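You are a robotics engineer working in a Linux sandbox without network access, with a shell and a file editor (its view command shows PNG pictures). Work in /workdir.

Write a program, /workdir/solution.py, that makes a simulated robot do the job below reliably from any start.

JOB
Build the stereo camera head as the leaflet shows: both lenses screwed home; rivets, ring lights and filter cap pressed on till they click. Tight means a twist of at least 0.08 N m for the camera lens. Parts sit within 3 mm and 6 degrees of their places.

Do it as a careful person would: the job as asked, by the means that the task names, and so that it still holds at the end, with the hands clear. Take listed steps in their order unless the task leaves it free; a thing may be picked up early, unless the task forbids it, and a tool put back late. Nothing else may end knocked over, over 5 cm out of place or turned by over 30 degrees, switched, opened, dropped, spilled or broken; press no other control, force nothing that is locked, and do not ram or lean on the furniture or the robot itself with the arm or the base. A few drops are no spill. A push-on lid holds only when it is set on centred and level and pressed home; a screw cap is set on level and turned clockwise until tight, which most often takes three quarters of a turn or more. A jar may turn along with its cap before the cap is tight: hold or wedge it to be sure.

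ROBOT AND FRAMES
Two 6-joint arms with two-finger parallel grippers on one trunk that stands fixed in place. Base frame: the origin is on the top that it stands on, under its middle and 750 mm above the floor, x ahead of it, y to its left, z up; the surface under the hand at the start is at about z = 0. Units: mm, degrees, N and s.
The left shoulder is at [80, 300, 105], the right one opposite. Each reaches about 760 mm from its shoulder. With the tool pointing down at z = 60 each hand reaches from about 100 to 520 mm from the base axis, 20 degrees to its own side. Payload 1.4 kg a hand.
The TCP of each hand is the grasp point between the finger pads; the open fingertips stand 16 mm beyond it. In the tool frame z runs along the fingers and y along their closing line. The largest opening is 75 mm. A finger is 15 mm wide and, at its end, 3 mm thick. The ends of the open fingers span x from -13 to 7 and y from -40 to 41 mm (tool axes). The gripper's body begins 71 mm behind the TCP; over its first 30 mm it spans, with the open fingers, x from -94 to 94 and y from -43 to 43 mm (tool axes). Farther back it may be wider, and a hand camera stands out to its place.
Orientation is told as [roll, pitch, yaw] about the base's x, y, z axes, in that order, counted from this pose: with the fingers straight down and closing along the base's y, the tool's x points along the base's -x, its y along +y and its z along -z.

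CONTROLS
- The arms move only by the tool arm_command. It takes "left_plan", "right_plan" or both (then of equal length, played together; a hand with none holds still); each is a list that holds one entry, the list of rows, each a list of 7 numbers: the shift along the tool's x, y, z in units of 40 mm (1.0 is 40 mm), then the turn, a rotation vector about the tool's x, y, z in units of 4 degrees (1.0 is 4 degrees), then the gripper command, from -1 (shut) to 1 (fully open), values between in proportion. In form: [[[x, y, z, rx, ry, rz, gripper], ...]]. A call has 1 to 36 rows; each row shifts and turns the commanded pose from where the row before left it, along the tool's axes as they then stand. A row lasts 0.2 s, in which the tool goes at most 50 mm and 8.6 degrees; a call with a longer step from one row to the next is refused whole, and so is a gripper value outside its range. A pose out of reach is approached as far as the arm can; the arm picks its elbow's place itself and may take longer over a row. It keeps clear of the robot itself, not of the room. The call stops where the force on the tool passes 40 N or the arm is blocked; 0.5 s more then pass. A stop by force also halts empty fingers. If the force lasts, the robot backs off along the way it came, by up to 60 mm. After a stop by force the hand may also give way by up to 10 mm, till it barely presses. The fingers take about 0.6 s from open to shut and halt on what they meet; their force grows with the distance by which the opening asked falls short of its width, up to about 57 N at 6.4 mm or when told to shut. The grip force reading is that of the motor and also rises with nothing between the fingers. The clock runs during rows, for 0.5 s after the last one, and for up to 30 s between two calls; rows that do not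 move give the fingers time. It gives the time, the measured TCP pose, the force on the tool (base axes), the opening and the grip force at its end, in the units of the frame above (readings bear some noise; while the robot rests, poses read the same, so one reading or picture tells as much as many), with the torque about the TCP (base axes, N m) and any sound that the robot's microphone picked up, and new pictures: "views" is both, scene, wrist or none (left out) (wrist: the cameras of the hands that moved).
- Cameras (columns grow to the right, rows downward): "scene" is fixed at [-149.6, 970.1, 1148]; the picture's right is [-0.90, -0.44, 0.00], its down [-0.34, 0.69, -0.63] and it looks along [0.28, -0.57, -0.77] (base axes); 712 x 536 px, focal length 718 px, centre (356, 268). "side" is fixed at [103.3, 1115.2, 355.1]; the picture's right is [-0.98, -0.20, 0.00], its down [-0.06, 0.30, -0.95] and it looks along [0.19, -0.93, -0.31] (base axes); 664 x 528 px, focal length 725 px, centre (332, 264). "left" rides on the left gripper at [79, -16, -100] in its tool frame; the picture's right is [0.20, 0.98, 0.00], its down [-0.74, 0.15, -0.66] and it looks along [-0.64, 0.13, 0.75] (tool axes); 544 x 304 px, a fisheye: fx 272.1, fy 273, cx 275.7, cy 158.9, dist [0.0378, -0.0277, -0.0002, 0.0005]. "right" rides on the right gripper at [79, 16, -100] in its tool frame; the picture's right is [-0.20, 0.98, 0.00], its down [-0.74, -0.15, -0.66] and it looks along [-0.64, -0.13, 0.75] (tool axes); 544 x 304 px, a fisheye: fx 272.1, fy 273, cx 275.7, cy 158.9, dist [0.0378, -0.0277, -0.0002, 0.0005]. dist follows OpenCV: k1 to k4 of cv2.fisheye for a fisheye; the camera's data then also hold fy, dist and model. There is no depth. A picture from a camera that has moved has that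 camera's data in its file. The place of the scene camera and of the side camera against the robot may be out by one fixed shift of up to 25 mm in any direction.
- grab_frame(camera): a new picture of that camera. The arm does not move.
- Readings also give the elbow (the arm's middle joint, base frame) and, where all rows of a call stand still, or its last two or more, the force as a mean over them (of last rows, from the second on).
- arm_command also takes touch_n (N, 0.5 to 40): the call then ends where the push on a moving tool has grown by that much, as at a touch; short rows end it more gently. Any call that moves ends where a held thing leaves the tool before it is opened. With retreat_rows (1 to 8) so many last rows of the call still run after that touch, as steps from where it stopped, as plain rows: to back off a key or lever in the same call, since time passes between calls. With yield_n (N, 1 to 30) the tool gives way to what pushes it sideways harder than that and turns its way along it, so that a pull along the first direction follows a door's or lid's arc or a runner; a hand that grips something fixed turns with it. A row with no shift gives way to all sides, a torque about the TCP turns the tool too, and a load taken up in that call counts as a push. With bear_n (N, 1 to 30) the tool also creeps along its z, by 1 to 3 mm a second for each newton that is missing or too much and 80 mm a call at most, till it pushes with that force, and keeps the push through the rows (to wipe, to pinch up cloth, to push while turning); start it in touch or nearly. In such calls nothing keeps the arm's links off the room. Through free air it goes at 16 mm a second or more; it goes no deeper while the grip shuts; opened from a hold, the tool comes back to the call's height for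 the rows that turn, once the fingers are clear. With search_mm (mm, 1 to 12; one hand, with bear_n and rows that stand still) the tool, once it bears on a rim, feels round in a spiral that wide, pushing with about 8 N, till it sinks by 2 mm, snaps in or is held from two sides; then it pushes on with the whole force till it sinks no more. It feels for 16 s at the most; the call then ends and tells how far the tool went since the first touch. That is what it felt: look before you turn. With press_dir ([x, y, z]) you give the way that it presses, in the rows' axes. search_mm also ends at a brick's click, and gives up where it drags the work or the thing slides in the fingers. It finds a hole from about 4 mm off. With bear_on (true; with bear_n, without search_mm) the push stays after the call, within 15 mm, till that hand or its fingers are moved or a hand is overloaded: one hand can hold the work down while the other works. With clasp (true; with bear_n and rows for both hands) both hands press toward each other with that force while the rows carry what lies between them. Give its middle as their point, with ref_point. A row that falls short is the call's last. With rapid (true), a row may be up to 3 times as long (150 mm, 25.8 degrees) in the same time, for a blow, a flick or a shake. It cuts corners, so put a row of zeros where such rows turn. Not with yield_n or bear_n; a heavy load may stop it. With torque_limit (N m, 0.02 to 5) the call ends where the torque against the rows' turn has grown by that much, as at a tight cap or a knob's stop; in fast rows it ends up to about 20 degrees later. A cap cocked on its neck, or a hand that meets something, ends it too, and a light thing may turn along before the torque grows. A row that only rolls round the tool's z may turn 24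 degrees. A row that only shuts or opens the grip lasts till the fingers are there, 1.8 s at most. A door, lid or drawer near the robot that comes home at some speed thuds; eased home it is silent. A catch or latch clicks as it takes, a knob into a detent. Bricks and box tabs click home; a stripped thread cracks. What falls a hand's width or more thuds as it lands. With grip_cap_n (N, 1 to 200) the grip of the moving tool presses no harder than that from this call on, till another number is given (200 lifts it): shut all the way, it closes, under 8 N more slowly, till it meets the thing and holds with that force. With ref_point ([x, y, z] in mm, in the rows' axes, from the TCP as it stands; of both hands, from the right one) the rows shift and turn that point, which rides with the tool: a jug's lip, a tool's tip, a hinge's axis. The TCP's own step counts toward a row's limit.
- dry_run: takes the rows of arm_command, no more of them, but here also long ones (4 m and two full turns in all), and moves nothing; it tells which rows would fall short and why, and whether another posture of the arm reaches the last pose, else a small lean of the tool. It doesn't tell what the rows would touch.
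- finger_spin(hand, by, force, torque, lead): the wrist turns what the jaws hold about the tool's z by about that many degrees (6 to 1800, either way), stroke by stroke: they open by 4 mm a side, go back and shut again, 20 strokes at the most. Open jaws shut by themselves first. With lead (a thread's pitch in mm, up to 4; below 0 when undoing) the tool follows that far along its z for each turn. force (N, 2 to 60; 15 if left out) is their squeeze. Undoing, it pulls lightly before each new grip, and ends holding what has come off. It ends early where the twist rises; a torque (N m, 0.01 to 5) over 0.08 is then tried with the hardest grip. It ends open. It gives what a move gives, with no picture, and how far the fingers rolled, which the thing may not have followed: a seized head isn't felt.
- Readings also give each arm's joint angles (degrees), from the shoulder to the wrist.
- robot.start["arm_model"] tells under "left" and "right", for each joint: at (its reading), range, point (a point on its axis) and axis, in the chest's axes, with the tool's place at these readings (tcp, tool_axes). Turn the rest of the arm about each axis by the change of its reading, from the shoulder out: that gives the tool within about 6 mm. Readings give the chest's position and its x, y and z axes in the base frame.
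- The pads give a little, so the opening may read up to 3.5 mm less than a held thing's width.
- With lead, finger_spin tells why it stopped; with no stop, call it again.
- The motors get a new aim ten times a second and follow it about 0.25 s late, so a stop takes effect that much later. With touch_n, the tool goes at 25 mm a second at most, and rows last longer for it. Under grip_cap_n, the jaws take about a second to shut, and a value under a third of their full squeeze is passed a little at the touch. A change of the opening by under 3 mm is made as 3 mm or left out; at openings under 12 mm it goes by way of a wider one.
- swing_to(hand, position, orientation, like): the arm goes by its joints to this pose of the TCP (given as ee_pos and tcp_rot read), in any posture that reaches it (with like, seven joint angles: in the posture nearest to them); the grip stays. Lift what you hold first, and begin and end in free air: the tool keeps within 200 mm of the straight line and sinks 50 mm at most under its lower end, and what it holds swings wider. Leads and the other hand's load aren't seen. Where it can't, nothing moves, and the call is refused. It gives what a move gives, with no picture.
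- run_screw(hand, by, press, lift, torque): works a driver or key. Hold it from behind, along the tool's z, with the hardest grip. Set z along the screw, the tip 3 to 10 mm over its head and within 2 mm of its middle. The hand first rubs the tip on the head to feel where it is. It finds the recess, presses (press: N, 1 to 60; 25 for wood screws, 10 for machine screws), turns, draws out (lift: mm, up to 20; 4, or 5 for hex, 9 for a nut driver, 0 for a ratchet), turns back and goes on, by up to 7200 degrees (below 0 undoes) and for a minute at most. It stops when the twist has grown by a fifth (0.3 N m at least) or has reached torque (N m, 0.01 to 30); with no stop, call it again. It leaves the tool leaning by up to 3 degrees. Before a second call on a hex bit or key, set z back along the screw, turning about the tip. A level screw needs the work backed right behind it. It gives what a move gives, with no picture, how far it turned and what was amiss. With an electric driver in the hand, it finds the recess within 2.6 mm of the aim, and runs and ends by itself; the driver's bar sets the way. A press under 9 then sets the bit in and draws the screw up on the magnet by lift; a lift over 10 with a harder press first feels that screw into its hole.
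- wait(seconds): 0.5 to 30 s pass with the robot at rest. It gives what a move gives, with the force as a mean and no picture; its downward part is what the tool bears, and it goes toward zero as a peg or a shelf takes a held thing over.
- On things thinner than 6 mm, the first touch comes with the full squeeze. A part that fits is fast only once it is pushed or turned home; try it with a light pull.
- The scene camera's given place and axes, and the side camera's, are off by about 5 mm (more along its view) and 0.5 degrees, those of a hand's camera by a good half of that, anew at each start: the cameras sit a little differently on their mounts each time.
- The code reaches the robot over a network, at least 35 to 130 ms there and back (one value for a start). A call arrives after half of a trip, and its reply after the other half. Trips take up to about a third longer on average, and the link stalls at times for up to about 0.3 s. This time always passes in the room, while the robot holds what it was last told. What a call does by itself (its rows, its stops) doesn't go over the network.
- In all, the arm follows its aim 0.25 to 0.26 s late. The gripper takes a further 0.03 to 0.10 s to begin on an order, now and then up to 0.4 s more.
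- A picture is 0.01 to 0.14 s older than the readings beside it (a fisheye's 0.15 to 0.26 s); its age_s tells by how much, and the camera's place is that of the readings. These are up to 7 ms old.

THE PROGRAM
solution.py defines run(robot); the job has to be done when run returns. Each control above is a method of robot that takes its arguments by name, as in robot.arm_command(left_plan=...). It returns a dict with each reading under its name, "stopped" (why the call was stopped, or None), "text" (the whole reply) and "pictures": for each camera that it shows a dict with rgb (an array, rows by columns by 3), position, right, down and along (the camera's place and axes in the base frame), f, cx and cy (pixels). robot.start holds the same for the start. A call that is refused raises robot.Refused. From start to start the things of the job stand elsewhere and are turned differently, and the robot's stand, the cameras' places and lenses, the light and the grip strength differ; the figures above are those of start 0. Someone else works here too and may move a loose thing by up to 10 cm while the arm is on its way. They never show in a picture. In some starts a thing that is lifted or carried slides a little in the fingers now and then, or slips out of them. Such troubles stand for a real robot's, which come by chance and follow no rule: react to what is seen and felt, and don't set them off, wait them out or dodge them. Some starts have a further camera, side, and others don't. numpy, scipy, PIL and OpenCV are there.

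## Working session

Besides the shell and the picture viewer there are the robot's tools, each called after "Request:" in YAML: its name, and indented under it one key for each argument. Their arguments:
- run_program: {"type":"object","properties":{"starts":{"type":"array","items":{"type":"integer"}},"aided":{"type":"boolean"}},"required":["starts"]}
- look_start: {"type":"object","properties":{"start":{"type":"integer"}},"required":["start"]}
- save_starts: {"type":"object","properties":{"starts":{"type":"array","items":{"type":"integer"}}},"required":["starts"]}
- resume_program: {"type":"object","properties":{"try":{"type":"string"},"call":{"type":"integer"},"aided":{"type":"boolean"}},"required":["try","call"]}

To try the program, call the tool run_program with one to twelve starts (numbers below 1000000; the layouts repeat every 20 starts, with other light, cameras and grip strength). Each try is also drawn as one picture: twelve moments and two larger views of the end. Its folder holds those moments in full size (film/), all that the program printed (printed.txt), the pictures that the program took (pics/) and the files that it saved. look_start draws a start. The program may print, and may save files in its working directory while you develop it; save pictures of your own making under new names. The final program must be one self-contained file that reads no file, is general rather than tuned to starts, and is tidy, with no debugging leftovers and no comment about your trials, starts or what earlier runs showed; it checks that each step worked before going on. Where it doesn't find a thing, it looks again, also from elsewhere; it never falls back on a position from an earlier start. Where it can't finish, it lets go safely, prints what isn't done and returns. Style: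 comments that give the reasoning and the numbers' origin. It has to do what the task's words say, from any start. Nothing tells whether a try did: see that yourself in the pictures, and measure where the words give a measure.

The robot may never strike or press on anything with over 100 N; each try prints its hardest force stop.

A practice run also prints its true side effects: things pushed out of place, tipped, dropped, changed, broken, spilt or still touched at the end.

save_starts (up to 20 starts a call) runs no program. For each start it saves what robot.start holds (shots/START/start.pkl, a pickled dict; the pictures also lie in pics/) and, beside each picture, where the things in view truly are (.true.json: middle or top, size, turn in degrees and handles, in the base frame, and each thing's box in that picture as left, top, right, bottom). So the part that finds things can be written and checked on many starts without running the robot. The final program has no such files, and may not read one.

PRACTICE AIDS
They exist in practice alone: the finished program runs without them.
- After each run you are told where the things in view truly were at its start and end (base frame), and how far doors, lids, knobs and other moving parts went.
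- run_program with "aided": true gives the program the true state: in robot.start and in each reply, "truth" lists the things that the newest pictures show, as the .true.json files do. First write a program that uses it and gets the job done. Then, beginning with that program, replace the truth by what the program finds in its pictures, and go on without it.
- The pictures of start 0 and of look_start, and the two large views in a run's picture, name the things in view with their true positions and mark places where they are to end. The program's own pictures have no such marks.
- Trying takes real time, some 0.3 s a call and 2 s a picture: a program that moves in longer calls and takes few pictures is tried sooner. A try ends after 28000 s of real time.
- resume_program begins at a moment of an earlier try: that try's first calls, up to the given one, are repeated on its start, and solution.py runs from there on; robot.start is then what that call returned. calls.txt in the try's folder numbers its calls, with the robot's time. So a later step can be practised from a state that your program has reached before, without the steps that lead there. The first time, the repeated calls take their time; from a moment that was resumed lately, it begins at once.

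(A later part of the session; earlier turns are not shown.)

```bash
cd /workdir && cat src/f_arm.py src/e_belief.py
```

```text
# ---------------------------------------------------------------------------------------------
# The arms. Paths are planned in joint angles, so that each joint's friction can be allowed for.
# ---------------------------------------------------------------------------------------------

JOINTS = [0, 1, 3, 4, 5, 6]     # the third of the seven readings stands for no joint
STICK = np.array([0.25, 0.8, 0.45, 0.53, 0.53, 0.4])     # degrees by which a moving joint trails its aim
# Errors of the readings: six joint zeros (degrees), the tool's length, and a rest of play and
# bending (a twist) that is new in every posture.
ERRORS = np.diag(np.square([1.2, 1.5, 1.5, 3.5, 2.5, 1.5, 4.0, 0.8, 0.8, 0.8, 0.25, 0.25, 0.25]))
STIFFNESS = np.array([80.0, 80, 80, 10, 10, 10])       # N m per radian, from pushes on the table
CLEAR = 108.0           # height of the TCP on its way: a held part then passes over the tallest thing
RACK_ROW = 256          # below this row a hand camera sees only its own gripper
WIDEST = 75.0


class Setback(Exception):
    """A step did not work out."""


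class Chain:
    """An arm's kinematics as its readings have it."""

    def __init__(self, start, side):
        model, chest = start["arm_model"][side], np.array(start["chest position"])
        self.at, self.range = np.array(model["at"])[JOINTS], np.array(model["range"])[JOINTS]
        self.points = np.array(model["point"])[JOINTS] + chest
        self.axes = np.array(model["axis"], float)[JOINTS]
        self.axes /= np.linalg.norm(self.axes, axis=1, keepdims=True)
        axes = Rotation.from_matrix(np.array(model["tool_axes"]).T).as_matrix()
        self.tool = frame(np.array(model["tcp"]) + chest, axes)

    def forward(self, q):
        """The tool's pose, and its twist for a degree of each joint."""
        T, axes, points = np.eye(4), [], []
        for axis, point, angle in zip(self.axes, self.points, q - self.at):
            axes.append(T[:3, :3] @ axis)
            points.append(apply(T, point))
            R = turn(axis * angle)
            T = T @ frame(point - R @ point, R)
        T = T @ self.tool
        return T, np.vstack([np.radians(np.cross(axes, T[:3, 3] - np.array(points))).T, np.transpose(axes)])

    def solve(self, T, q):
        """The joint angles near q that give this pose, or None."""
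        q = np.array(q, float)
        for _ in range(40):
            now, slopes = self.forward(q)
            miss = gap(now, T)
            if np.abs(miss).max() < 2e-3:
                return np.r_[q[:5], wrap(q[5])]
            step = np.linalg.solve(slopes.T @ slopes + 1e-4 * np.eye(6), slopes.T @ miss)
            q += step * min(1, 20 / np.abs(step).max())
        return None

    def room(self, q):
        """Degrees to the nearest joint stop."""
        return -90.0 if q is None else min((q - self.range[:, 0]).min(), (self.range[:, 1] - q).min())


class Arm:
    """q is what the joints read, aim the pose last commanded; pose is where the tool truly is."""

    def __init__(self, robot, side, belief):
        self.robot, self.side, self.belief, self.slot = robot, side, belief, None
        self.chain = Chain(robot.start, side)
        self.base = self.chain.points[0, :2]
        self.errors, self.q, self.sound = np.zeros(13), self.chain.at, None
        belief.reset(self, ERRORS)
        self.take(robot.start)
        self.aim, self.aim_known, self.last_look = self.reading, False, self.reading
        self.stick, self.sag, self.way = STICK.copy(), np.zeros(6), np.zeros(6)
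        self.opening, self.held, self.grasp, self.parked = WIDEST, None, None, False
        self.force = np.zeros(3)
        picture = robot.start["pictures"][side]
        self.mount, self.cast = inv(self.reading) @ View(picture).camera, np.ones(3)

    # -- where the tool is

    def take(self, reply):
        turned = Rotation.from_euler("xyz", reply[self.side + "_tcp_rot"], degrees=True).as_matrix()
        self.reply, self.reading = reply, frame(reply[self.side + "_ee_pos"], turned @ FINGERS_DOWN)
        self.q = self.chain.solve(self.reading, np.array(reply[self.side + "_joint angles"])[JOINTS])
        self.width = reply[self.side + "_grip_width"]
        for sound in re.findall(r"\b(snap|click|pop)", reply["text"]):      # a catch takes, or lets go again
            self.sound = "pop" if sound == "pop" else "click"
        self.pose = self.place(self.q)

    def place(self, q):
        return moved(self.chain.forward(q + self.errors[:6])[0] @ frame((0, 0, self.errors[6])), self.errors[7:])

    def joints(self, T, near=None):
        """What the joints must read for the tool to be truly at T; None if nothing will do."""
        if near is None:
            q = np.array([0.0, 10, 100, 70, 90, 0])
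            ahead = self.chain.forward(q)[1][5]     # which way the first and last joints turn the tool
            q[0], q[5] = self.bearing(T) * ahead[0], self.twist(T) * ahead[5]
        else:
            q = near + self.errors[:6]
        q = self.chain.solve(moved(T, -self.errors[7:]) @ frame((0, 0, -self.errors[6])), q)
        return None if q is None else q - self.errors[:6]

    def bearing(self, T):
        return math.degrees(math.atan2(T[1, 3] - self.base[1], T[0, 3] - self.base[0]))

    def twist(self, T):
        """About how far the last joint is turned with the tool at T."""
        return wrap(yaw_of(T) - self.bearing(T))

    def room(self, T):
        return self.chain.room(self.joints(T))

    def error_slopes(self):
        return np.c_[self.chain.forward(self.q + self.errors[:6])[1], np.r_[self.pose[:3, 2], 0, 0, 0], np.eye(6)]

    def correct(self, change):
        self.errors = self.errors + change
        self.pose = self.place(self.q)

    @property
    def camera(self):
        return self.pose @ self.mount

    def look(self, fingers=False):
        """A new picture. The farther the arm has come, the less its last play and bending hold."""
        way = gap(self.last_look, self.reading)
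        keep = np.r_[np.ones(7), np.full(6, 0.85 * math.exp(-(norm(way[:3]) + 2 * norm(way[3:])) / 150))]
        self.belief.fade(self, keep, ERRORS)
        self.correct(self.errors * (keep - 1))
        self.last_look = self.reading
        view = View(self.robot.grab_frame(camera=self.side)["pictures"][self.side], self.camera)
        view.blind[RACK_ROW:] = True
        if not fingers:
            view.mask(Fingers(self.width, 0.8).hulls, inv(self.mount))
            view.white = self.cast * view.white.mean()
        return view

    def find_mount(self):
        """The camera sits some mm off its told place; the open fingers in its picture tell how."""
        view = self.look(fingers=True)
        fit = search(view, Fingers(self.width), self.pose, spread(2.5, 2.5, 0.3, 0.3))
        self.cast = view.white / view.white.mean()      # it stays, and this picture is mostly table
        log('mount', fit.share, gap(self.mount, inv(fit.pose) @ self.camera))  # DEV
        if fit.share > 0.55:
            self.mount = inv(fit.pose) @ self.camera
        return fit.share > 0.55

    # -- moving

    def command(self, rows, **options):
        """Send rows of shift and turn (mm, degrees), each with the opening (mm)."""
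        plan = [[*(row[:3] / 40).tolist(), *(row[3:6] / 4).tolist(), float(row[6] / 37.5 - 1)] for row in np.array(rows)]
        try:
            self.take(self.robot.arm_command(**{self.side + "_plan": [plan]}, **options))
        except self.robot.Refused as why:
            self.forget_aim()
            raise Setback(f"the {self.side} arm refused to move: {why}")
        self.parked = False
        if self.reply["stopped"] or "out of reach" in self.reply["text"]:
            self.forget_aim()
        return self.reply

    def forget_aim(self):
        self.aim, self.aim_known, self.way, self.force = self.reading, False, np.zeros(6), np.zeros(3)
        self.stick, self.sag = STICK.copy(), np.zeros(6)

    def still(self, count):
        return [np.r_[np.zeros(6), self.opening]] * count

    def give(self, q, force):
        """Degrees by which the soft joints' aims must lead for the held part to exert this force."""
        T, slopes = self.chain.forward(q)
        point = T[:3, :3] @ self.held.local[:3, 3] if self.held else np.zeros(3)
        return np.degrees(np.degrees(lever(point) @ slopes)[:3].T @ force / 1000 / STIFFNESS)

    def play(self, path, free=True, rest=2, force=None, **options):
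        """Run through joint angles, a row each, leading every joint by what it will trail.
        In free air the miss at the end teaches how much that is. Meanwhile the force on the
        surroundings (N) goes over to the one given, and stays."""
        rows, last = [], self.q
        forces = np.linspace(self.force, self.force if force is None else force, len(path) + 1)[1:]
        for q, self.force in zip(path, forces):
            self.way = np.clip(self.way + (q - last) / 0.25, -1, 1)
            lead = self.sag + self.way * self.stick + self.give(q, self.force)
            aim = self.chain.forward(np.clip(q + lead, *(self.chain.range + [0.3, -0.3]).T))[0]
            step = gap(self.aim, aim)
            count = math.ceil(max(norm(step[:3]) / 48, norm(step[3:]) / 8.4, 1))    # the limits of a row
            start = self.aim
            for k in range(1, count + 1):
                aim = moved(start, step * k / count)
                change = inv(self.aim) @ aim
                rows.append(np.r_[change[:3, 3], turn_of(change[:3, :3]), self.opening])
                self.aim = aim
            last = q
        rows += self.still(rest)
        for first in range(0, len(rows), 36):
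            if self.command(rows[first:first + 36], **options)["stopped"]:
                if free:
                    raise Setback(f"the {self.side} arm was stopped: {self.reply['stopped']}")
                return
        if free and np.abs(last - self.q).max() > 4:
            self.forget_aim()
            raise Setback(f"the {self.side} arm fell short")
        if free and np.abs(last - self.q).max() < 1.0:      # a greater miss has another cause
            miss = (last - self.q) * (np.abs(self.way) == 1)
            self.sag = np.clip(self.sag + 0.35 * miss, -1, 1)
            self.stick = np.clip(self.stick + 0.2 * miss * self.way, 0.1, 1.3)

    def line(self, T, speed=120.0, start=None):
        """Joint angles to T that start and end softly, and take a held part straight (speed in mm/s)."""
        q = self.q if start is None else start
        ride = self.held.local if self.held else np.eye(4)
        origin = self.place(q) @ ride
        way, path = gap(origin, T @ ride), []
        count = math.ceil(max(norm(way[:3]) / speed, norm(way[3:]) / 25, 0.2) / 0.2)
        for k in range(1, count + 1):
            q = self.joints(moved(origin, way * (1 - math.cos(math.pi * k / count)) / 2) @ inv(ride), q)
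            if self.chain.room(q) < 0:
                raise Setback(f"the {self.side} arm can't reach {T[:3, 3].round()}")
            path.append(q)
        return path

    def sweep(self, q, start, bend=0.0):
        """Joint angles from start to q, all joints together, off the straight way by bend in the middle."""
        way = gap(self.place(start), self.place(q))
        count = math.ceil(max(norm(way[:3]) / 28, np.abs(q - start).max() / 6, norm(way[3:]) / 5, 1))
        shares = (1 - np.cos(np.pi * np.arange(1, count + 1) / count)) / 2
        return [start + (q - start) * s + bend * 4 * s * (1 - s) for s in shares]

    def leaning(self, T):
        """T, or where the wrist's stop forbids it, T with the fingers swung outward."""
        outward = turn((0, 0, self.bearing(T))) @ [0, -1.0, 0]
        for lean in range(0, 41, 4):
            leant = moved(T, np.r_[0, 0, 0, lean * outward])
            if self.room(leant) > 2:
                return leant
        raise Setback(f"the {self.side} arm can't reach {T[:3, 3].round()}")

    def move(self, T, speed=120.0, **options):
        self.play(self.line(T, speed), **options)

    def push(self, force, rows=4):
        """Stay in place, and go over to exerting this force."""
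        self.play([self.q] * rows, free=False, force=force)

    def rise(self):
        """Go straight up until nothing is in the way, and make sure of the commanded pose."""
        path = self.line(self.leaning(raised(self.pose, CLEAR - self.pose[2, 3]))) if self.pose[2, 3] < CLEAR - 3 else []
        if self.aim_known:
            return path
        self.play(path, free=False, rest=1)
        self.forget_aim()
        self.pin_aim()
        return []

    def travel(self, T):
        """Go to T over everything: up, across, and down. Long swings keep in, away from the leaflet."""
        over = self.leaning(raised(T, max(CLEAR - T[2, 3], 0)))
        path = self.rise()
        start, end = path[-1] if path else self.q, self.joints(over)
        if abs(end[0] - start[0]) > 35:
            middle = self.place((start + end) / 2)
            out = middle[:2, 3] - self.base
            middle = tool_down((*(self.base + out * min(1, 250 / norm(out))), CLEAR + 8), yaw_of(middle))
            path += self.sweep(end, start, self.joints(middle, (start + end) / 2) - (start + end) / 2)
        else:
            path += self.sweep(end, start)
        self.play(path + self.line(self.leaning(T), start=path[-1]))
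        self.pin_aim()

    def park(self):
        if not self.parked:
            outward = np.sign(self.base[1])
            self.travel(tool_down((*(self.base + [190, 130 * outward]), 130), 35 * outward))
            self.parked = True

    def pin_aim(self):
        """Rows are steps from a commanded pose that no reading tells, and that creeps by some
        0.4 mm on a long way. A swing to where it should be sets it outright."""
        angles = Rotation.from_matrix(self.aim[:3, :3] @ FINGERS_DOWN).as_euler("xyz", degrees=True)
        try:
            self.take(self.robot.swing_to(hand=self.side, position=self.aim[:3, 3].tolist(), orientation=angles.tolist()))
            self.aim_known = True
        except self.robot.Refused as why:
            log('swing refused', why)  # DEV
            pass

    def run_up(self, q, point):
        """Joint angles about 9 mm over q, with every joint well outside its sticking band."""
        T = self.place(q)
        slopes = (lever(apply(T, point) - T[:3, 3]) @ self.chain.forward(q)[1])[:3]
        random = np.random.default_rng(0)
        steps = random.uniform(1.1, 2.2, (3000, 6)) * random.choice([-1, 1], (3000, 6))
        steps[:, 1] = np.abs(steps[:, 1]) * np.sign(slopes[2, 1])   # the shoulder comes down last
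        cost = np.linalg.norm((steps @ slopes.T - 9 * UP) * [1, 1, 0.5], axis=1)
        inside = ((q + steps > self.chain.range[:, 0] + 1) & (q + steps < self.chain.range[:, 1] - 1)).all(1)
        return steps[np.argmin(cost + 10 * ~inside)]

    def settle(self, T, points, within, tries=6):
        """Bring points of the tool to their places for the pose T. Sticking joints move in jerks of
        a mm or more, but after a soft run-up they land within about 0.35 mm: so try and try again."""
        q = self.joints(T, self.q)
        if self.chain.room(q) < 0:
            raise Setback(f"the {self.side} arm can't reach {T[:3, 3].round()}")
        back = self.run_up(q, np.mean(points, 0))
        for _ in range(tries):
            self.play(self.line(self.place(q + back)) + [q + back * (1 - k / 6) ** 2 for k in range(7)])
            miss = apply(self.pose, points) - apply(T, points)
            if norm(miss[:, :2]) / math.sqrt(len(miss)) < within and abs(miss[:, 2].mean()) < 1.0:
                break

    def grip(self, opening, squeeze=200):
        self.opening = float(np.clip(opening, 0, WIDEST))
        self.command(self.still(3), grip_cap_n=squeeze)


# ---------------------------------------------------------------------------------------------
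# What is believed of the room: one Kalman filter holds the poses of the things and the errors
# of the arms' readings. Every fit of a thing in a hand camera's picture corrects both.
# ---------------------------------------------------------------------------------------------

class Thing:
    """A part. local is its pose in the room, or in the frame of the tool or housing that holds it."""

    def __init__(self, kind):
        self.kind, self.body, self.local, self.holder, self.slot = kind, kind.stowed, np.eye(4), None, None
        self.known = False      # whether it is taken to be at that pose
        self.sure = False       # whether a second picture has borne that out
        self.seated = False     # whether it sits in its place in the housing
        self.last_seen = None   # where, before it went missing
        self.home = None        # where to put it back
        self.arm = None         # the arm that has handled it
        self.failed = []        # grasps that didn't work

    @property
    def pose(self):
        return self.holder.pose @ self.local if self.holder else self.local

    def correct(self, twist):
        self.local = moved(self.local, twist)


def lever(offset):
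    """Turns a twist about one point into the twist about another that lies at this offset."""
    x, y, z = np.radians(offset)
    A = np.eye(6)
    A[:3, 3:] = [[0, z, -y], [-z, 0, x], [y, -x, 0]]
    return A


def both(R):
    """Turns the axes of a twist."""
    return np.kron(np.eye(2), R)


class Belief:
    def __init__(self):
        self.members, self.covariance = [], np.zeros((0, 0))

    def reset(self, member, doubt):
        """Know this much of an arm or a thing, and nothing of its ties to the others."""
        if member.slot is None:
            member.slot = slice(len(self.covariance), len(self.covariance) + len(doubt))
            self.members.append(member)
            self.covariance = np.pad(self.covariance, (0, len(doubt)))
        self.covariance[member.slot], self.covariance[:, member.slot] = 0, 0
        self.loosen(member, doubt)

    def loosen(self, member, doubt):
        self.covariance[member.slot, member.slot] += doubt

    def fade(self, member, keep, doubt):
        """Keep only a share of what is known; the rest falls back to the given doubt."""
        self.covariance[member.slot] *= keep[:, None]
        self.covariance[:, member.slot] *= keep
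        self.loosen(member, doubt * (1 - keep ** 2))

    def link(self, arm, thing):
        """How the thing's pose, as the arm's camera sees it, hangs on the filter's state."""
        H = np.zeros((6, len(self.covariance)))
        H[:, thing.slot] = both(thing.holder.pose[:3, :3]) if thing.holder else np.eye(6)
        if isinstance(thing.holder, Thing):
            H[:, thing.holder.slot] = lever(thing.pose[:3, 3] - thing.holder.pose[:3, 3])
        if thing.holder is not arm:
            H[:, arm.slot] = -lever(thing.pose[:3, 3] - arm.pose[:3, 3]) @ arm.error_slopes()
        return H

    def doubt(self, arm, thing):
        H = self.link(arm, thing)
        return H @ self.covariance @ H.T + spread(0.1, 0.1, 0.05, 0.05)

    def learn(self, arm, thing, fit):
        # However many edges agree, blur and the model's own faults leave 0.1 mm, and a quarter
        # of a pixel in the apparent size, which tells the distance and the tilt.
        sight = fit.pose[:3, 3] - arm.camera[:3, 3]
        slant = 0.1 + 10 / thing.kind.size
        floor = spread(0.1, 0.1, slant, slant)
        floor[:3, :3] += np.outer(sight, sight) * (0.25 * norm(sight) / (272 * thing.kind.size)) ** 2
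        H, P = self.link(arm, thing), self.covariance
        gain = P @ H.T @ np.linalg.inv(np.eye(6) + fit.information @ (H @ P @ H.T + floor))
        change = gain @ (fit.information @ gap(thing.pose, fit.pose) + fit.pull)
        P = P - gain @ fit.information @ H @ P
        self.covariance = (P + P.T) / 2
        for member in self.members:
            member.correct(change[member.slot])
```

```bash
cd /workdir && cat src/a_geom.py src/b_shape.py src/d_parts.py
```

```text
import copy
import math
import re

import cv2
import numpy as np
from scipy.spatial.transform import Rotation

# ---------------------------------------------------------------------------------------------
# Poses are 4 x 4 matrices in mm. A "twist" is a shift in mm and a turn in degrees.
# ---------------------------------------------------------------------------------------------

FINGERS_DOWN = np.diag([-1.0, 1.0, -1.0])   # the tool's axes at roll = pitch = yaw = 0
UP = np.array([0.0, 0.0, 1.0])


def turn(vector):
    """Rotation matrix of a rotation vector in degrees."""
    return cv2.Rodrigues(np.radians(np.asarray(vector, float)))[0]


def turn_of(R):
    """Rotation vector in degrees of a rotation matrix."""
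    return np.degrees(Rotation.from_matrix(R).as_rotvec())


def frame(p=(0, 0, 0), R=np.eye(3)):
    T = np.eye(4)
    T[:3, :3], T[:3, 3] = R, p
    return T


def flat(x=0.0, y=0.0, z=0.0, yaw=0.0):
    return frame((x, y, z), turn((0, 0, yaw)))


def inv(T):
    return frame(-T[:3, :3].T @ T[:3, 3], T[:3, :3].T)


def apply(T, points):
    return np.asarray(points, float) @ T[:3, :3].T + T[:3, 3]


def moved(T, twist):
    """T shifted along and turned about the outer frame's axes, round its own origin."""
    return frame(T[:3, 3] + twist[:3], turn(twist[3:]) @ T[:3, :3])


def gap(A, B):
    """The twist that takes A to B."""
    return np.r_[B[:3, 3] - A[:3, 3], turn_of(B[:3, :3] @ A[:3, :3].T)]


def raised(T, dz):
    return frame(T[:3, 3] + dz * UP, T[:3, :3])


def wrap(angle, period=360.0):
    return (angle + period / 2) % period - period / 2


def yaw_of(T):
    """Heading of a thing or of the tool; the y axis serves for both."""
    return math.degrees(math.atan2(-T[0, 1], T[1, 1]))


def tilt_of(T):
    return math.degrees(math.acos(np.clip(T[2, 2], -1, 1)))


def norm(v):
    return float(np.linalg.norm(v))


def tool_down(p, yaw, pitch=0.0):
    """Tool pose with the fingers down; a pitch below 0 swings them away from the camera."""
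    return frame(p, turn((0, 0, yaw)) @ turn((0, pitch, 0)) @ FINGERS_DOWN)


# ---------------------------------------------------------------------------------------------
# Shapes. Every part is a stack of upright prisms with holes; the fingers are convex hulls.
# An edge is cut into pieces of a few mm, and each piece is looked at in SUB places.
# ---------------------------------------------------------------------------------------------

SUB = 4
PIECE = 4.0


def line_pieces(a, b, count=None):
    """Points and tangents, pieces x SUB x 3 each, of the straight edge from a to b."""
    a, b = np.asarray(a, float), np.asarray(b, float)
    count = count or max(1, round(norm(b - a) / PIECE))
    share = (np.arange(count * SUB).reshape(count, SUB, 1) + 0.5) / (count * SUB)
    points = a + share * (b - a)
    return points, np.broadcast_to((b - a) / norm(b - a), points.shape)


class Circle:
    def __init__(self, diameter, x=0.0, y=0.0):
        self.r, self.c = diameter / 2, np.array([x, y], float)

    def holds(self, p):
        return ((p[..., :2] - self.c) ** 2).sum(-1) < self.r ** 2

    def span(self, o, d):
        """From which t to which t the rays o + t d run inside."""
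        o, d = o[:2] - self.c, d[:, :2]
        a, b = (d * d).sum(1) + 1e-12, d @ o
        half = np.sqrt(np.maximum(b * b - a * (o @ o - self.r ** 2), 0))
        return (-b - half) / a, (-b + half) / a

    def rim(self, z):
        count = max(8, min(round(2 * np.pi * self.r / 2.5), 20), round(2 * np.pi * self.r / PIECE))
        a = (np.arange(count * SUB).reshape(count, SUB) + 0.5) * 2 * np.pi / (count * SUB)
        x, y, zero = np.cos(a), np.sin(a), 0 * a
        return [(np.stack([self.c[0] + self.r * x, self.c[1] + self.r * y, zero + z], -1),
                 np.stack([-y, x, zero], -1))]

    def corners(self):
        return []

    def flanks(self, eye):
        """Where the outline of the round side runs as seen from the eye."""
        v = eye[:2] - self.c
        if norm(v) < 1.05 * self.r:
            return []
        a, b = math.atan2(v[1], v[0]), math.acos(self.r / norm(v))
        return [self.c + self.r * np.array([math.cos(a + s), math.sin(a + s)]) for s in (b, -b)]


class Rectangle:
    def __init__(self, length, width, x=0.0, y=0.0):
        self.h, self.c = np.array([length, width], float) / 2, np.array([x, y], float)

    def holds(self, p):
        return (np.abs(p[..., :2] - self.c) < self.h).all(-1)

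    def span(self, o, d):
        d = np.where(np.abs(d[:, :2]) < 1e-9, 1e-9, d[:, :2])
        a, b = (self.c - self.h - o[:2]) / d, (self.c + self.h - o[:2]) / d
        return np.minimum(a, b).max(1), np.maximum(a, b).min(1)

    def rim(self, z):
        c = self.corners()
        return [line_pieces(np.r_[c[i - 1], z], np.r_[c[i], z]) for i in range(4)]

    def corners(self):
        return self.c + self.h * np.array([[1, 1], [-1, 1], [-1, -1], [1, -1]])


class Prism:
    """An outline drawn up from one height to another. weight says how far its edges are trusted."""

    def __init__(self, outline, foot, top, holes=(), weight=1.0):
        self.outline, self.foot, self.top, self.holes, self.weight = outline, foot, top, holes, weight

    def holds(self, p):
        inside = (p[..., 2] > self.foot) & (p[..., 2] < self.top) & self.outline.holds(p)
        for hole in self.holes:
            inside &= ~hole.holds(p)
        return inside

    def crossed(self, o, d, end):
        """How much of each ray, from t = 0 to end, lies in the material."""
        dz = np.where(np.abs(d[:, 2]) < 1e-9, 1e-9, d[:, 2])
        a, b = (self.foot - o[2]) / dz, (self.top - o[2]) / dz
        near, far = self.outline.span(o, d)
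        near = np.maximum(np.maximum(near, np.minimum(a, b)), 0)
        far = np.minimum(np.minimum(far, np.maximum(a, b)), end)
        length = np.maximum(far - near, 0)
        for hole in self.holes:
            a, b = hole.span(o, d)
            length = length - np.maximum(np.minimum(b, far) - np.maximum(a, near), 0)
        return length

    def shifted(self, offset):
        def carry(shape):
            other = copy.copy(shape)
            other.c = shape.c + offset[:2]
            return other
        return Prism(carry(self.outline), self.foot + offset[2], self.top + offset[2],
                     [carry(h) for h in self.holes], self.weight)


class Hull:
    """A convex solid between two rings of corners."""

    def __init__(self, first, second):
        self.rails = list(zip(first, second))


def hidden(solids, eye, points):
    """Which points the solids hide from the eye; the last 0.7 mm of a ray may graze its own edge."""
    d = points - eye
    reach = np.linalg.norm(d, axis=1)
    d = d / reach[:, None]
    covered = np.zeros(len(points), bool)
    for solid in solids:
        covered |= solid.crossed(eye, d, reach - 0.7) > 0.02
    return covered


class Body:
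    """Prisms that move as one, with the edges that a picture can show of them."""

    def __init__(self, prisms):
        self.prisms = list(prisms)
        edges = []
        for prism in self.prisms:
            for shape in (prism.outline, *prism.holes) if prism.weight else ():
                runs = shape.rim(prism.top) + shape.rim(prism.foot)
                runs += [line_pieces(np.r_[c, prism.foot], np.r_[c, prism.top]) for c in shape.corners()]
                edges += [(p, t, np.full(len(p), prism.weight)) for p, t in runs]
        points, tangents, weights = (np.concatenate(part) for part in zip(*edges))
        # Probe the four quadrants round each piece: one full is a ridge, three a groove (its
        # shade is soft, so it counts less), two or four a seam that no picture shows.
        t = tangents[:, 1]
        across = np.where(np.abs(t[:, 2:]) > 0.5, [1.0, 0, 0], np.cross(t, UP))
        over = np.cross(t, across)
        full = 0
        for a in (-0.1, 0.1):
            for b in (-0.1, 0.1):
                probe = points[:, 1] + a * across + b * over
                full = full + np.any([prism.holds(probe) for prism in self.prisms], axis=0)
        keep = full % 2 == 1
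        self.edges = points[keep], tangents[keep], (weights * np.where(full == 3, 0.3, 1))[keep]

    def seen_from(self, eye):
        """Points, tangents and weights of the pieces that the body itself doesn't hide."""
        edges = [self.edges]
        for prism in self.prisms:
            if prism.weight and isinstance(prism.outline, Circle):
                for c in prism.outline.flanks(eye):
                    p, t = line_pieces(np.r_[c, prism.foot], np.r_[c, prism.top])
                    edges.append((p, t, np.full(len(p), prism.weight)))
        points, tangents, weights = (np.concatenate(part) for part in zip(*edges))
        shown = ~hidden(self.prisms, eye, points[:, ::SUB - 1].reshape(-1, 3)).reshape(-1, 2).any(1)
        return points[shown], tangents[shown], weights[shown]


class Group:
    """Bodies that move as one, each with its pose in the group."""

    def __init__(self, members):
        self.members = members

    def seen_from(self, eye):
        edges = []
        for body, T in self.members:
            points, tangents, weights = body.seen_from(apply(inv(T), eye))
            edges.append((apply(T, points), tangents @ T[:3, :3].T, weights))
        points, tangents, weights = (np.concatenate(part) for part in zip(*edges))
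        ends = points[:, ::SUB - 1].reshape(-1, 3)
        covered = np.any([hidden(body.prisms, apply(inv(T), eye), apply(inv(T), ends)) for body, T in self.members], 0)
        shown = ~covered.reshape(-1, 2).any(1)
        return points[shown], tangents[shown], weights[shown]


class Fingers:
    """Both fingers in the tool's frame, as the hand camera's pictures show them: wedges 13 mm wide
    and 2.8 mm thick at the tip, with an upright front and a back that slopes away from the camera."""

    TIP = 16.0
    LEVELS = [(TIP, -7.0, 2.8, 2.8), (-10.7, -30.7, 7.5, 5.0), (-52.0, -68.0, 24.3, 14.0), (-66.0, -68.0, 25.5, 14.0)]
    FRONT = 5.9     # LEVELS: z, x of the back, thickness at the front and at the back

    def __init__(self, opening, margin=0.0):
        self.hulls, runs = [], []
        for side in (1, -1):
            def at(x, y, z):
                return np.array([x, side * (opening / 2 + y), z])
            rings = [[at(self.FRONT + margin, -margin, z), at(self.FRONT + margin, front + margin, z),
                      at(back - margin, -margin, z), at(back - margin, rear + margin, z)]
                     for z, back, front, rear in self.LEVELS]
            for corner in rings[0]:
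                corner[2] += margin
            self.hulls += [Hull(a, b) for a, b in zip(rings, rings[1:])]
            tip, knee, root = rings[:3]
            runs += [line_pieces(tip[0], tip[1]), line_pieces(tip[0], tip[2]), line_pieces(tip[1], knee[1]),
                     line_pieces(knee[1], (2 * root[1] + knee[1]) / 3), line_pieces(tip[2], knee[2])]
        points, tangents = (np.concatenate(part) for part in zip(*runs))
        self.edges = points, tangents, np.ones(len(points))

    def seen_from(self, eye):
        return self.edges

    def points(self):
        """Points along the corners of both fingers."""
        return np.array([a + s * (b - a) for hull in self.hulls for a, b in hull.rails for s in np.arange(6) / 6])


# ---------------------------------------------------------------------------------------------
# The kit, measured in close pictures. Each part's origin is the middle of its underside.
# ---------------------------------------------------------------------------------------------

CORNERS = [(a * 90.6, b * 32.5) for a, b in ((1, 1), (-1, -1), (1, -1), (-1, 1))]     # of the rivets, crosswise
LENS_X = 50.0           # either lens's axis; the pins stand 16.5 mm to both sides of it
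FLOOR_Z, SOCKET_Z, STANDOFF_Z, PIN_Z, WALL_Z = 18.3, 25.9, 26.1, 39.9, 42.0
BOARD_T, MOUNT_H, PLATE_T, LENS_H, SHANK, THREAD = 2.5, 26.0, 3.5, 32.0, 16.0, 7.0


class Grasp:
    """The tool's pose in a part's frame, the width that the fingers close on, and a cost for second choices."""

    def __init__(self, point, heading, width, cost=0.0):
        self.pose, self.width, self.cost = tool_down(point, heading), width, cost


class Kind:
    """A sort of thing. colours: the first is its own, the others may show on it too.
    period: the turn after which it looks the same (0: round). rest: the height at which it is laid out.
    socket: how much of it then stands in a socket of the tray. match: how well the colours suit at best."""

    def __init__(self, name, prisms, colours, size, period, rest, grips, socket=0.0, match=0.9):
        self.name, self.body, self.colours, self.size, self.match = name, Body(prisms), colours.split(), size, match
        self.socket, self.stowed = socket, Body([prism for prism in prisms if prism.top > socket])
        self.period, self.rest = period, rest
        self.grasps = [Grasp(point, heading + a, *more) for point, heading, *more in grips
                       for a in range(0, 360, 180 if period else 20)]
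        self.height = max(prism.top for prism in prisms)
        rims = np.concatenate([p[:, 1] for prism in prisms for p, _ in prism.outline.rim(0)])[:, :2]
        self.half = np.abs(rims).max(0)
        # Spots lie on its top faces; the margin runs round it and through its large holes.
        grid = np.stack(np.meshgrid(*[np.linspace(-0.85, 0.85, 7)] * 2), -1).reshape(-1, 2) * self.half
        tops = np.max([prism.top * prism.holds(np.c_[grid, np.full(len(grid), prism.top - 0.01)]) for prism in prisms], 0)
        self.spots = np.c_[grid, tops][tops > 0]
        a = np.arange(16) * np.pi / 8
        around = np.c_[np.cos(a), np.sin(a)]
        around /= np.abs(around).max(1, keepdims=True) if period else 1
        self.margin = np.array([*(around * (self.half + 4 + 0.06 * size))]
                               + [hole.c for hole in prisms[0].holes for _ in range(3) if hole.r > 10])


def pin_holes():
    return [Circle(5.2, x, 0) for x in (16.5, -16.5)]


HOUSING = Kind(
    "housing",
    [Prism(Rectangle(200, 86), 0, FLOOR_Z), Prism(Rectangle(200, 86), FLOOR_Z, WALL_Z, [Rectangle(194.6, 80.6)]),
     Prism(Rectangle(27, 27), FLOOR_Z, SOCKET_Z, [Rectangle(21.5, 21.5)])]
    + [Prism(Rectangle(15, 15, np.sign(x) * 89.8, np.sign(y) * 32.8), FLOOR_Z, WALL_Z - 0.05, [Circle(6.5, x, y)])
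       for x, y in CORNERS]
    + [Prism(Circle(diameter, side * LENS_X + x, 0), foot, top) for side in (1, -1) for x in (16.5, -16.5)
       for diameter, foot, top in ((8.55, FLOOR_Z, STANDOFF_Z), (3.0, STANDOFF_Z, PIN_Z))],
    "slate black brass green", size=120, period=180, rest=0, grips=[((0, y, 41), 0, 2.7) for y in (41.6, -41.6)])
# Boards and mounts are best held by their ends: a pin that meets one then can't swing it in the fingers.
BOARD = Kind(
    "sensor board",
    [Prism(Rectangle(44, 36), 0, BOARD_T, pin_holes()), Prism(Rectangle(10, 8), BOARD_T, BOARD_T + 0.15)],
    "green", size=44, period=180, rest=16,
    grips=[((0, 0, 12), 90, 44), ((0, 0, 12), 0, 36, 120), ((0, 0, 15.8), 90, 44, 300), ((0, 0, 15.8), 0, 36, 420)])
MOUNT = Kind(
    "lens mount",
    [Prism(Rectangle(42, 30), 0, 11.7, pin_holes() + [Circle(16.4)]), Prism(Circle(27), 11.7, MOUNT_H, [Circle(16.4)])],
    "black", size=42, period=180, rest=4, grips=[((0, 0, 18.5), 90, 42), ((0, 0, 18.5), 0, 30, 120)], match=0.6)
# The projector's bevels glint, which puts their edges off, so those count for little.
PROJECTOR = Kind(
    "dot projector",
    [Prism(Rectangle(19.5, 19.5), 0, 21.6), Prism(Rectangle(19.5, 19.5), 21.6, 22.6, weight=0.15),
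     Prism(Circle(13.9), 22.6, 39.3), Prism(Circle(13.9), 39.3, 40.3, weight=0.3), Prism(Circle(7.8), 42.3, 42.5)],
    "brass black orange", size=28, period=90, rest=4, grips=[((0, 0, 26.5), a, 20) for a in (0, 90)], match=0.55)
PLATE = Kind(
    "face plate",
    [Prism(Rectangle(200, 86), 0, PLATE_T, [Circle(28.4, LENS_X, 0), Circle(28.4, -LENS_X, 0), Circle(15.3)]
           + [Circle(7.15, x, y) for x, y in CORNERS])]
    + [Prism(Rectangle(44, 5.6, 0, y), PLATE_T, 19.1) for y in (40.1, -40.1)],
    "pale", size=120, period=180, rest=18, grips=[((0, y, 22), 0, 5.6) for y in (40.1, -40.1)])
# A rivet's socket is as wide as its head, so the fingertips stay 4 mm over it.
RIVET = Kind(
    "rivet", [Prism(Circle(14.8), SHANK, 29), Prism(Circle(6), 0.3, SHANK)],
    "orange", size=16, period=0, rest=6, grips=[((0, 0, 36), 0, 14.8)], socket=SHANK)
LENS = Kind(
    "lens", [Prism(Circle(26.3), THREAD, 27.3), Prism(Circle(23.5), 27.3, LENS_H - 0.2),
             Prism(Circle(18.4), LENS_H - 0.2, LENS_H), Prism(Circle(16), 0, THREAD)],
    "glass grey black", size=26, period=0, rest=6, grips=[((0, 0, 28), 0, 26.3)], socket=THREAD, match=0.75)
CAP = Kind(
    "filter cap", [Prism(Circle(22.5), 0, 14.7)],
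    "purple", size=24, period=0, rest=4, grips=[((0, 0, 19), 0, 22.5)])
RING = Kind(
    "ring light", [Prism(Circle(48), 0, 11.8, [Circle(28.5)])],
    "pale", size=48, period=0, rest=4, grips=[((0, 0, 18.5), 0, 48)], match=0.75)
```

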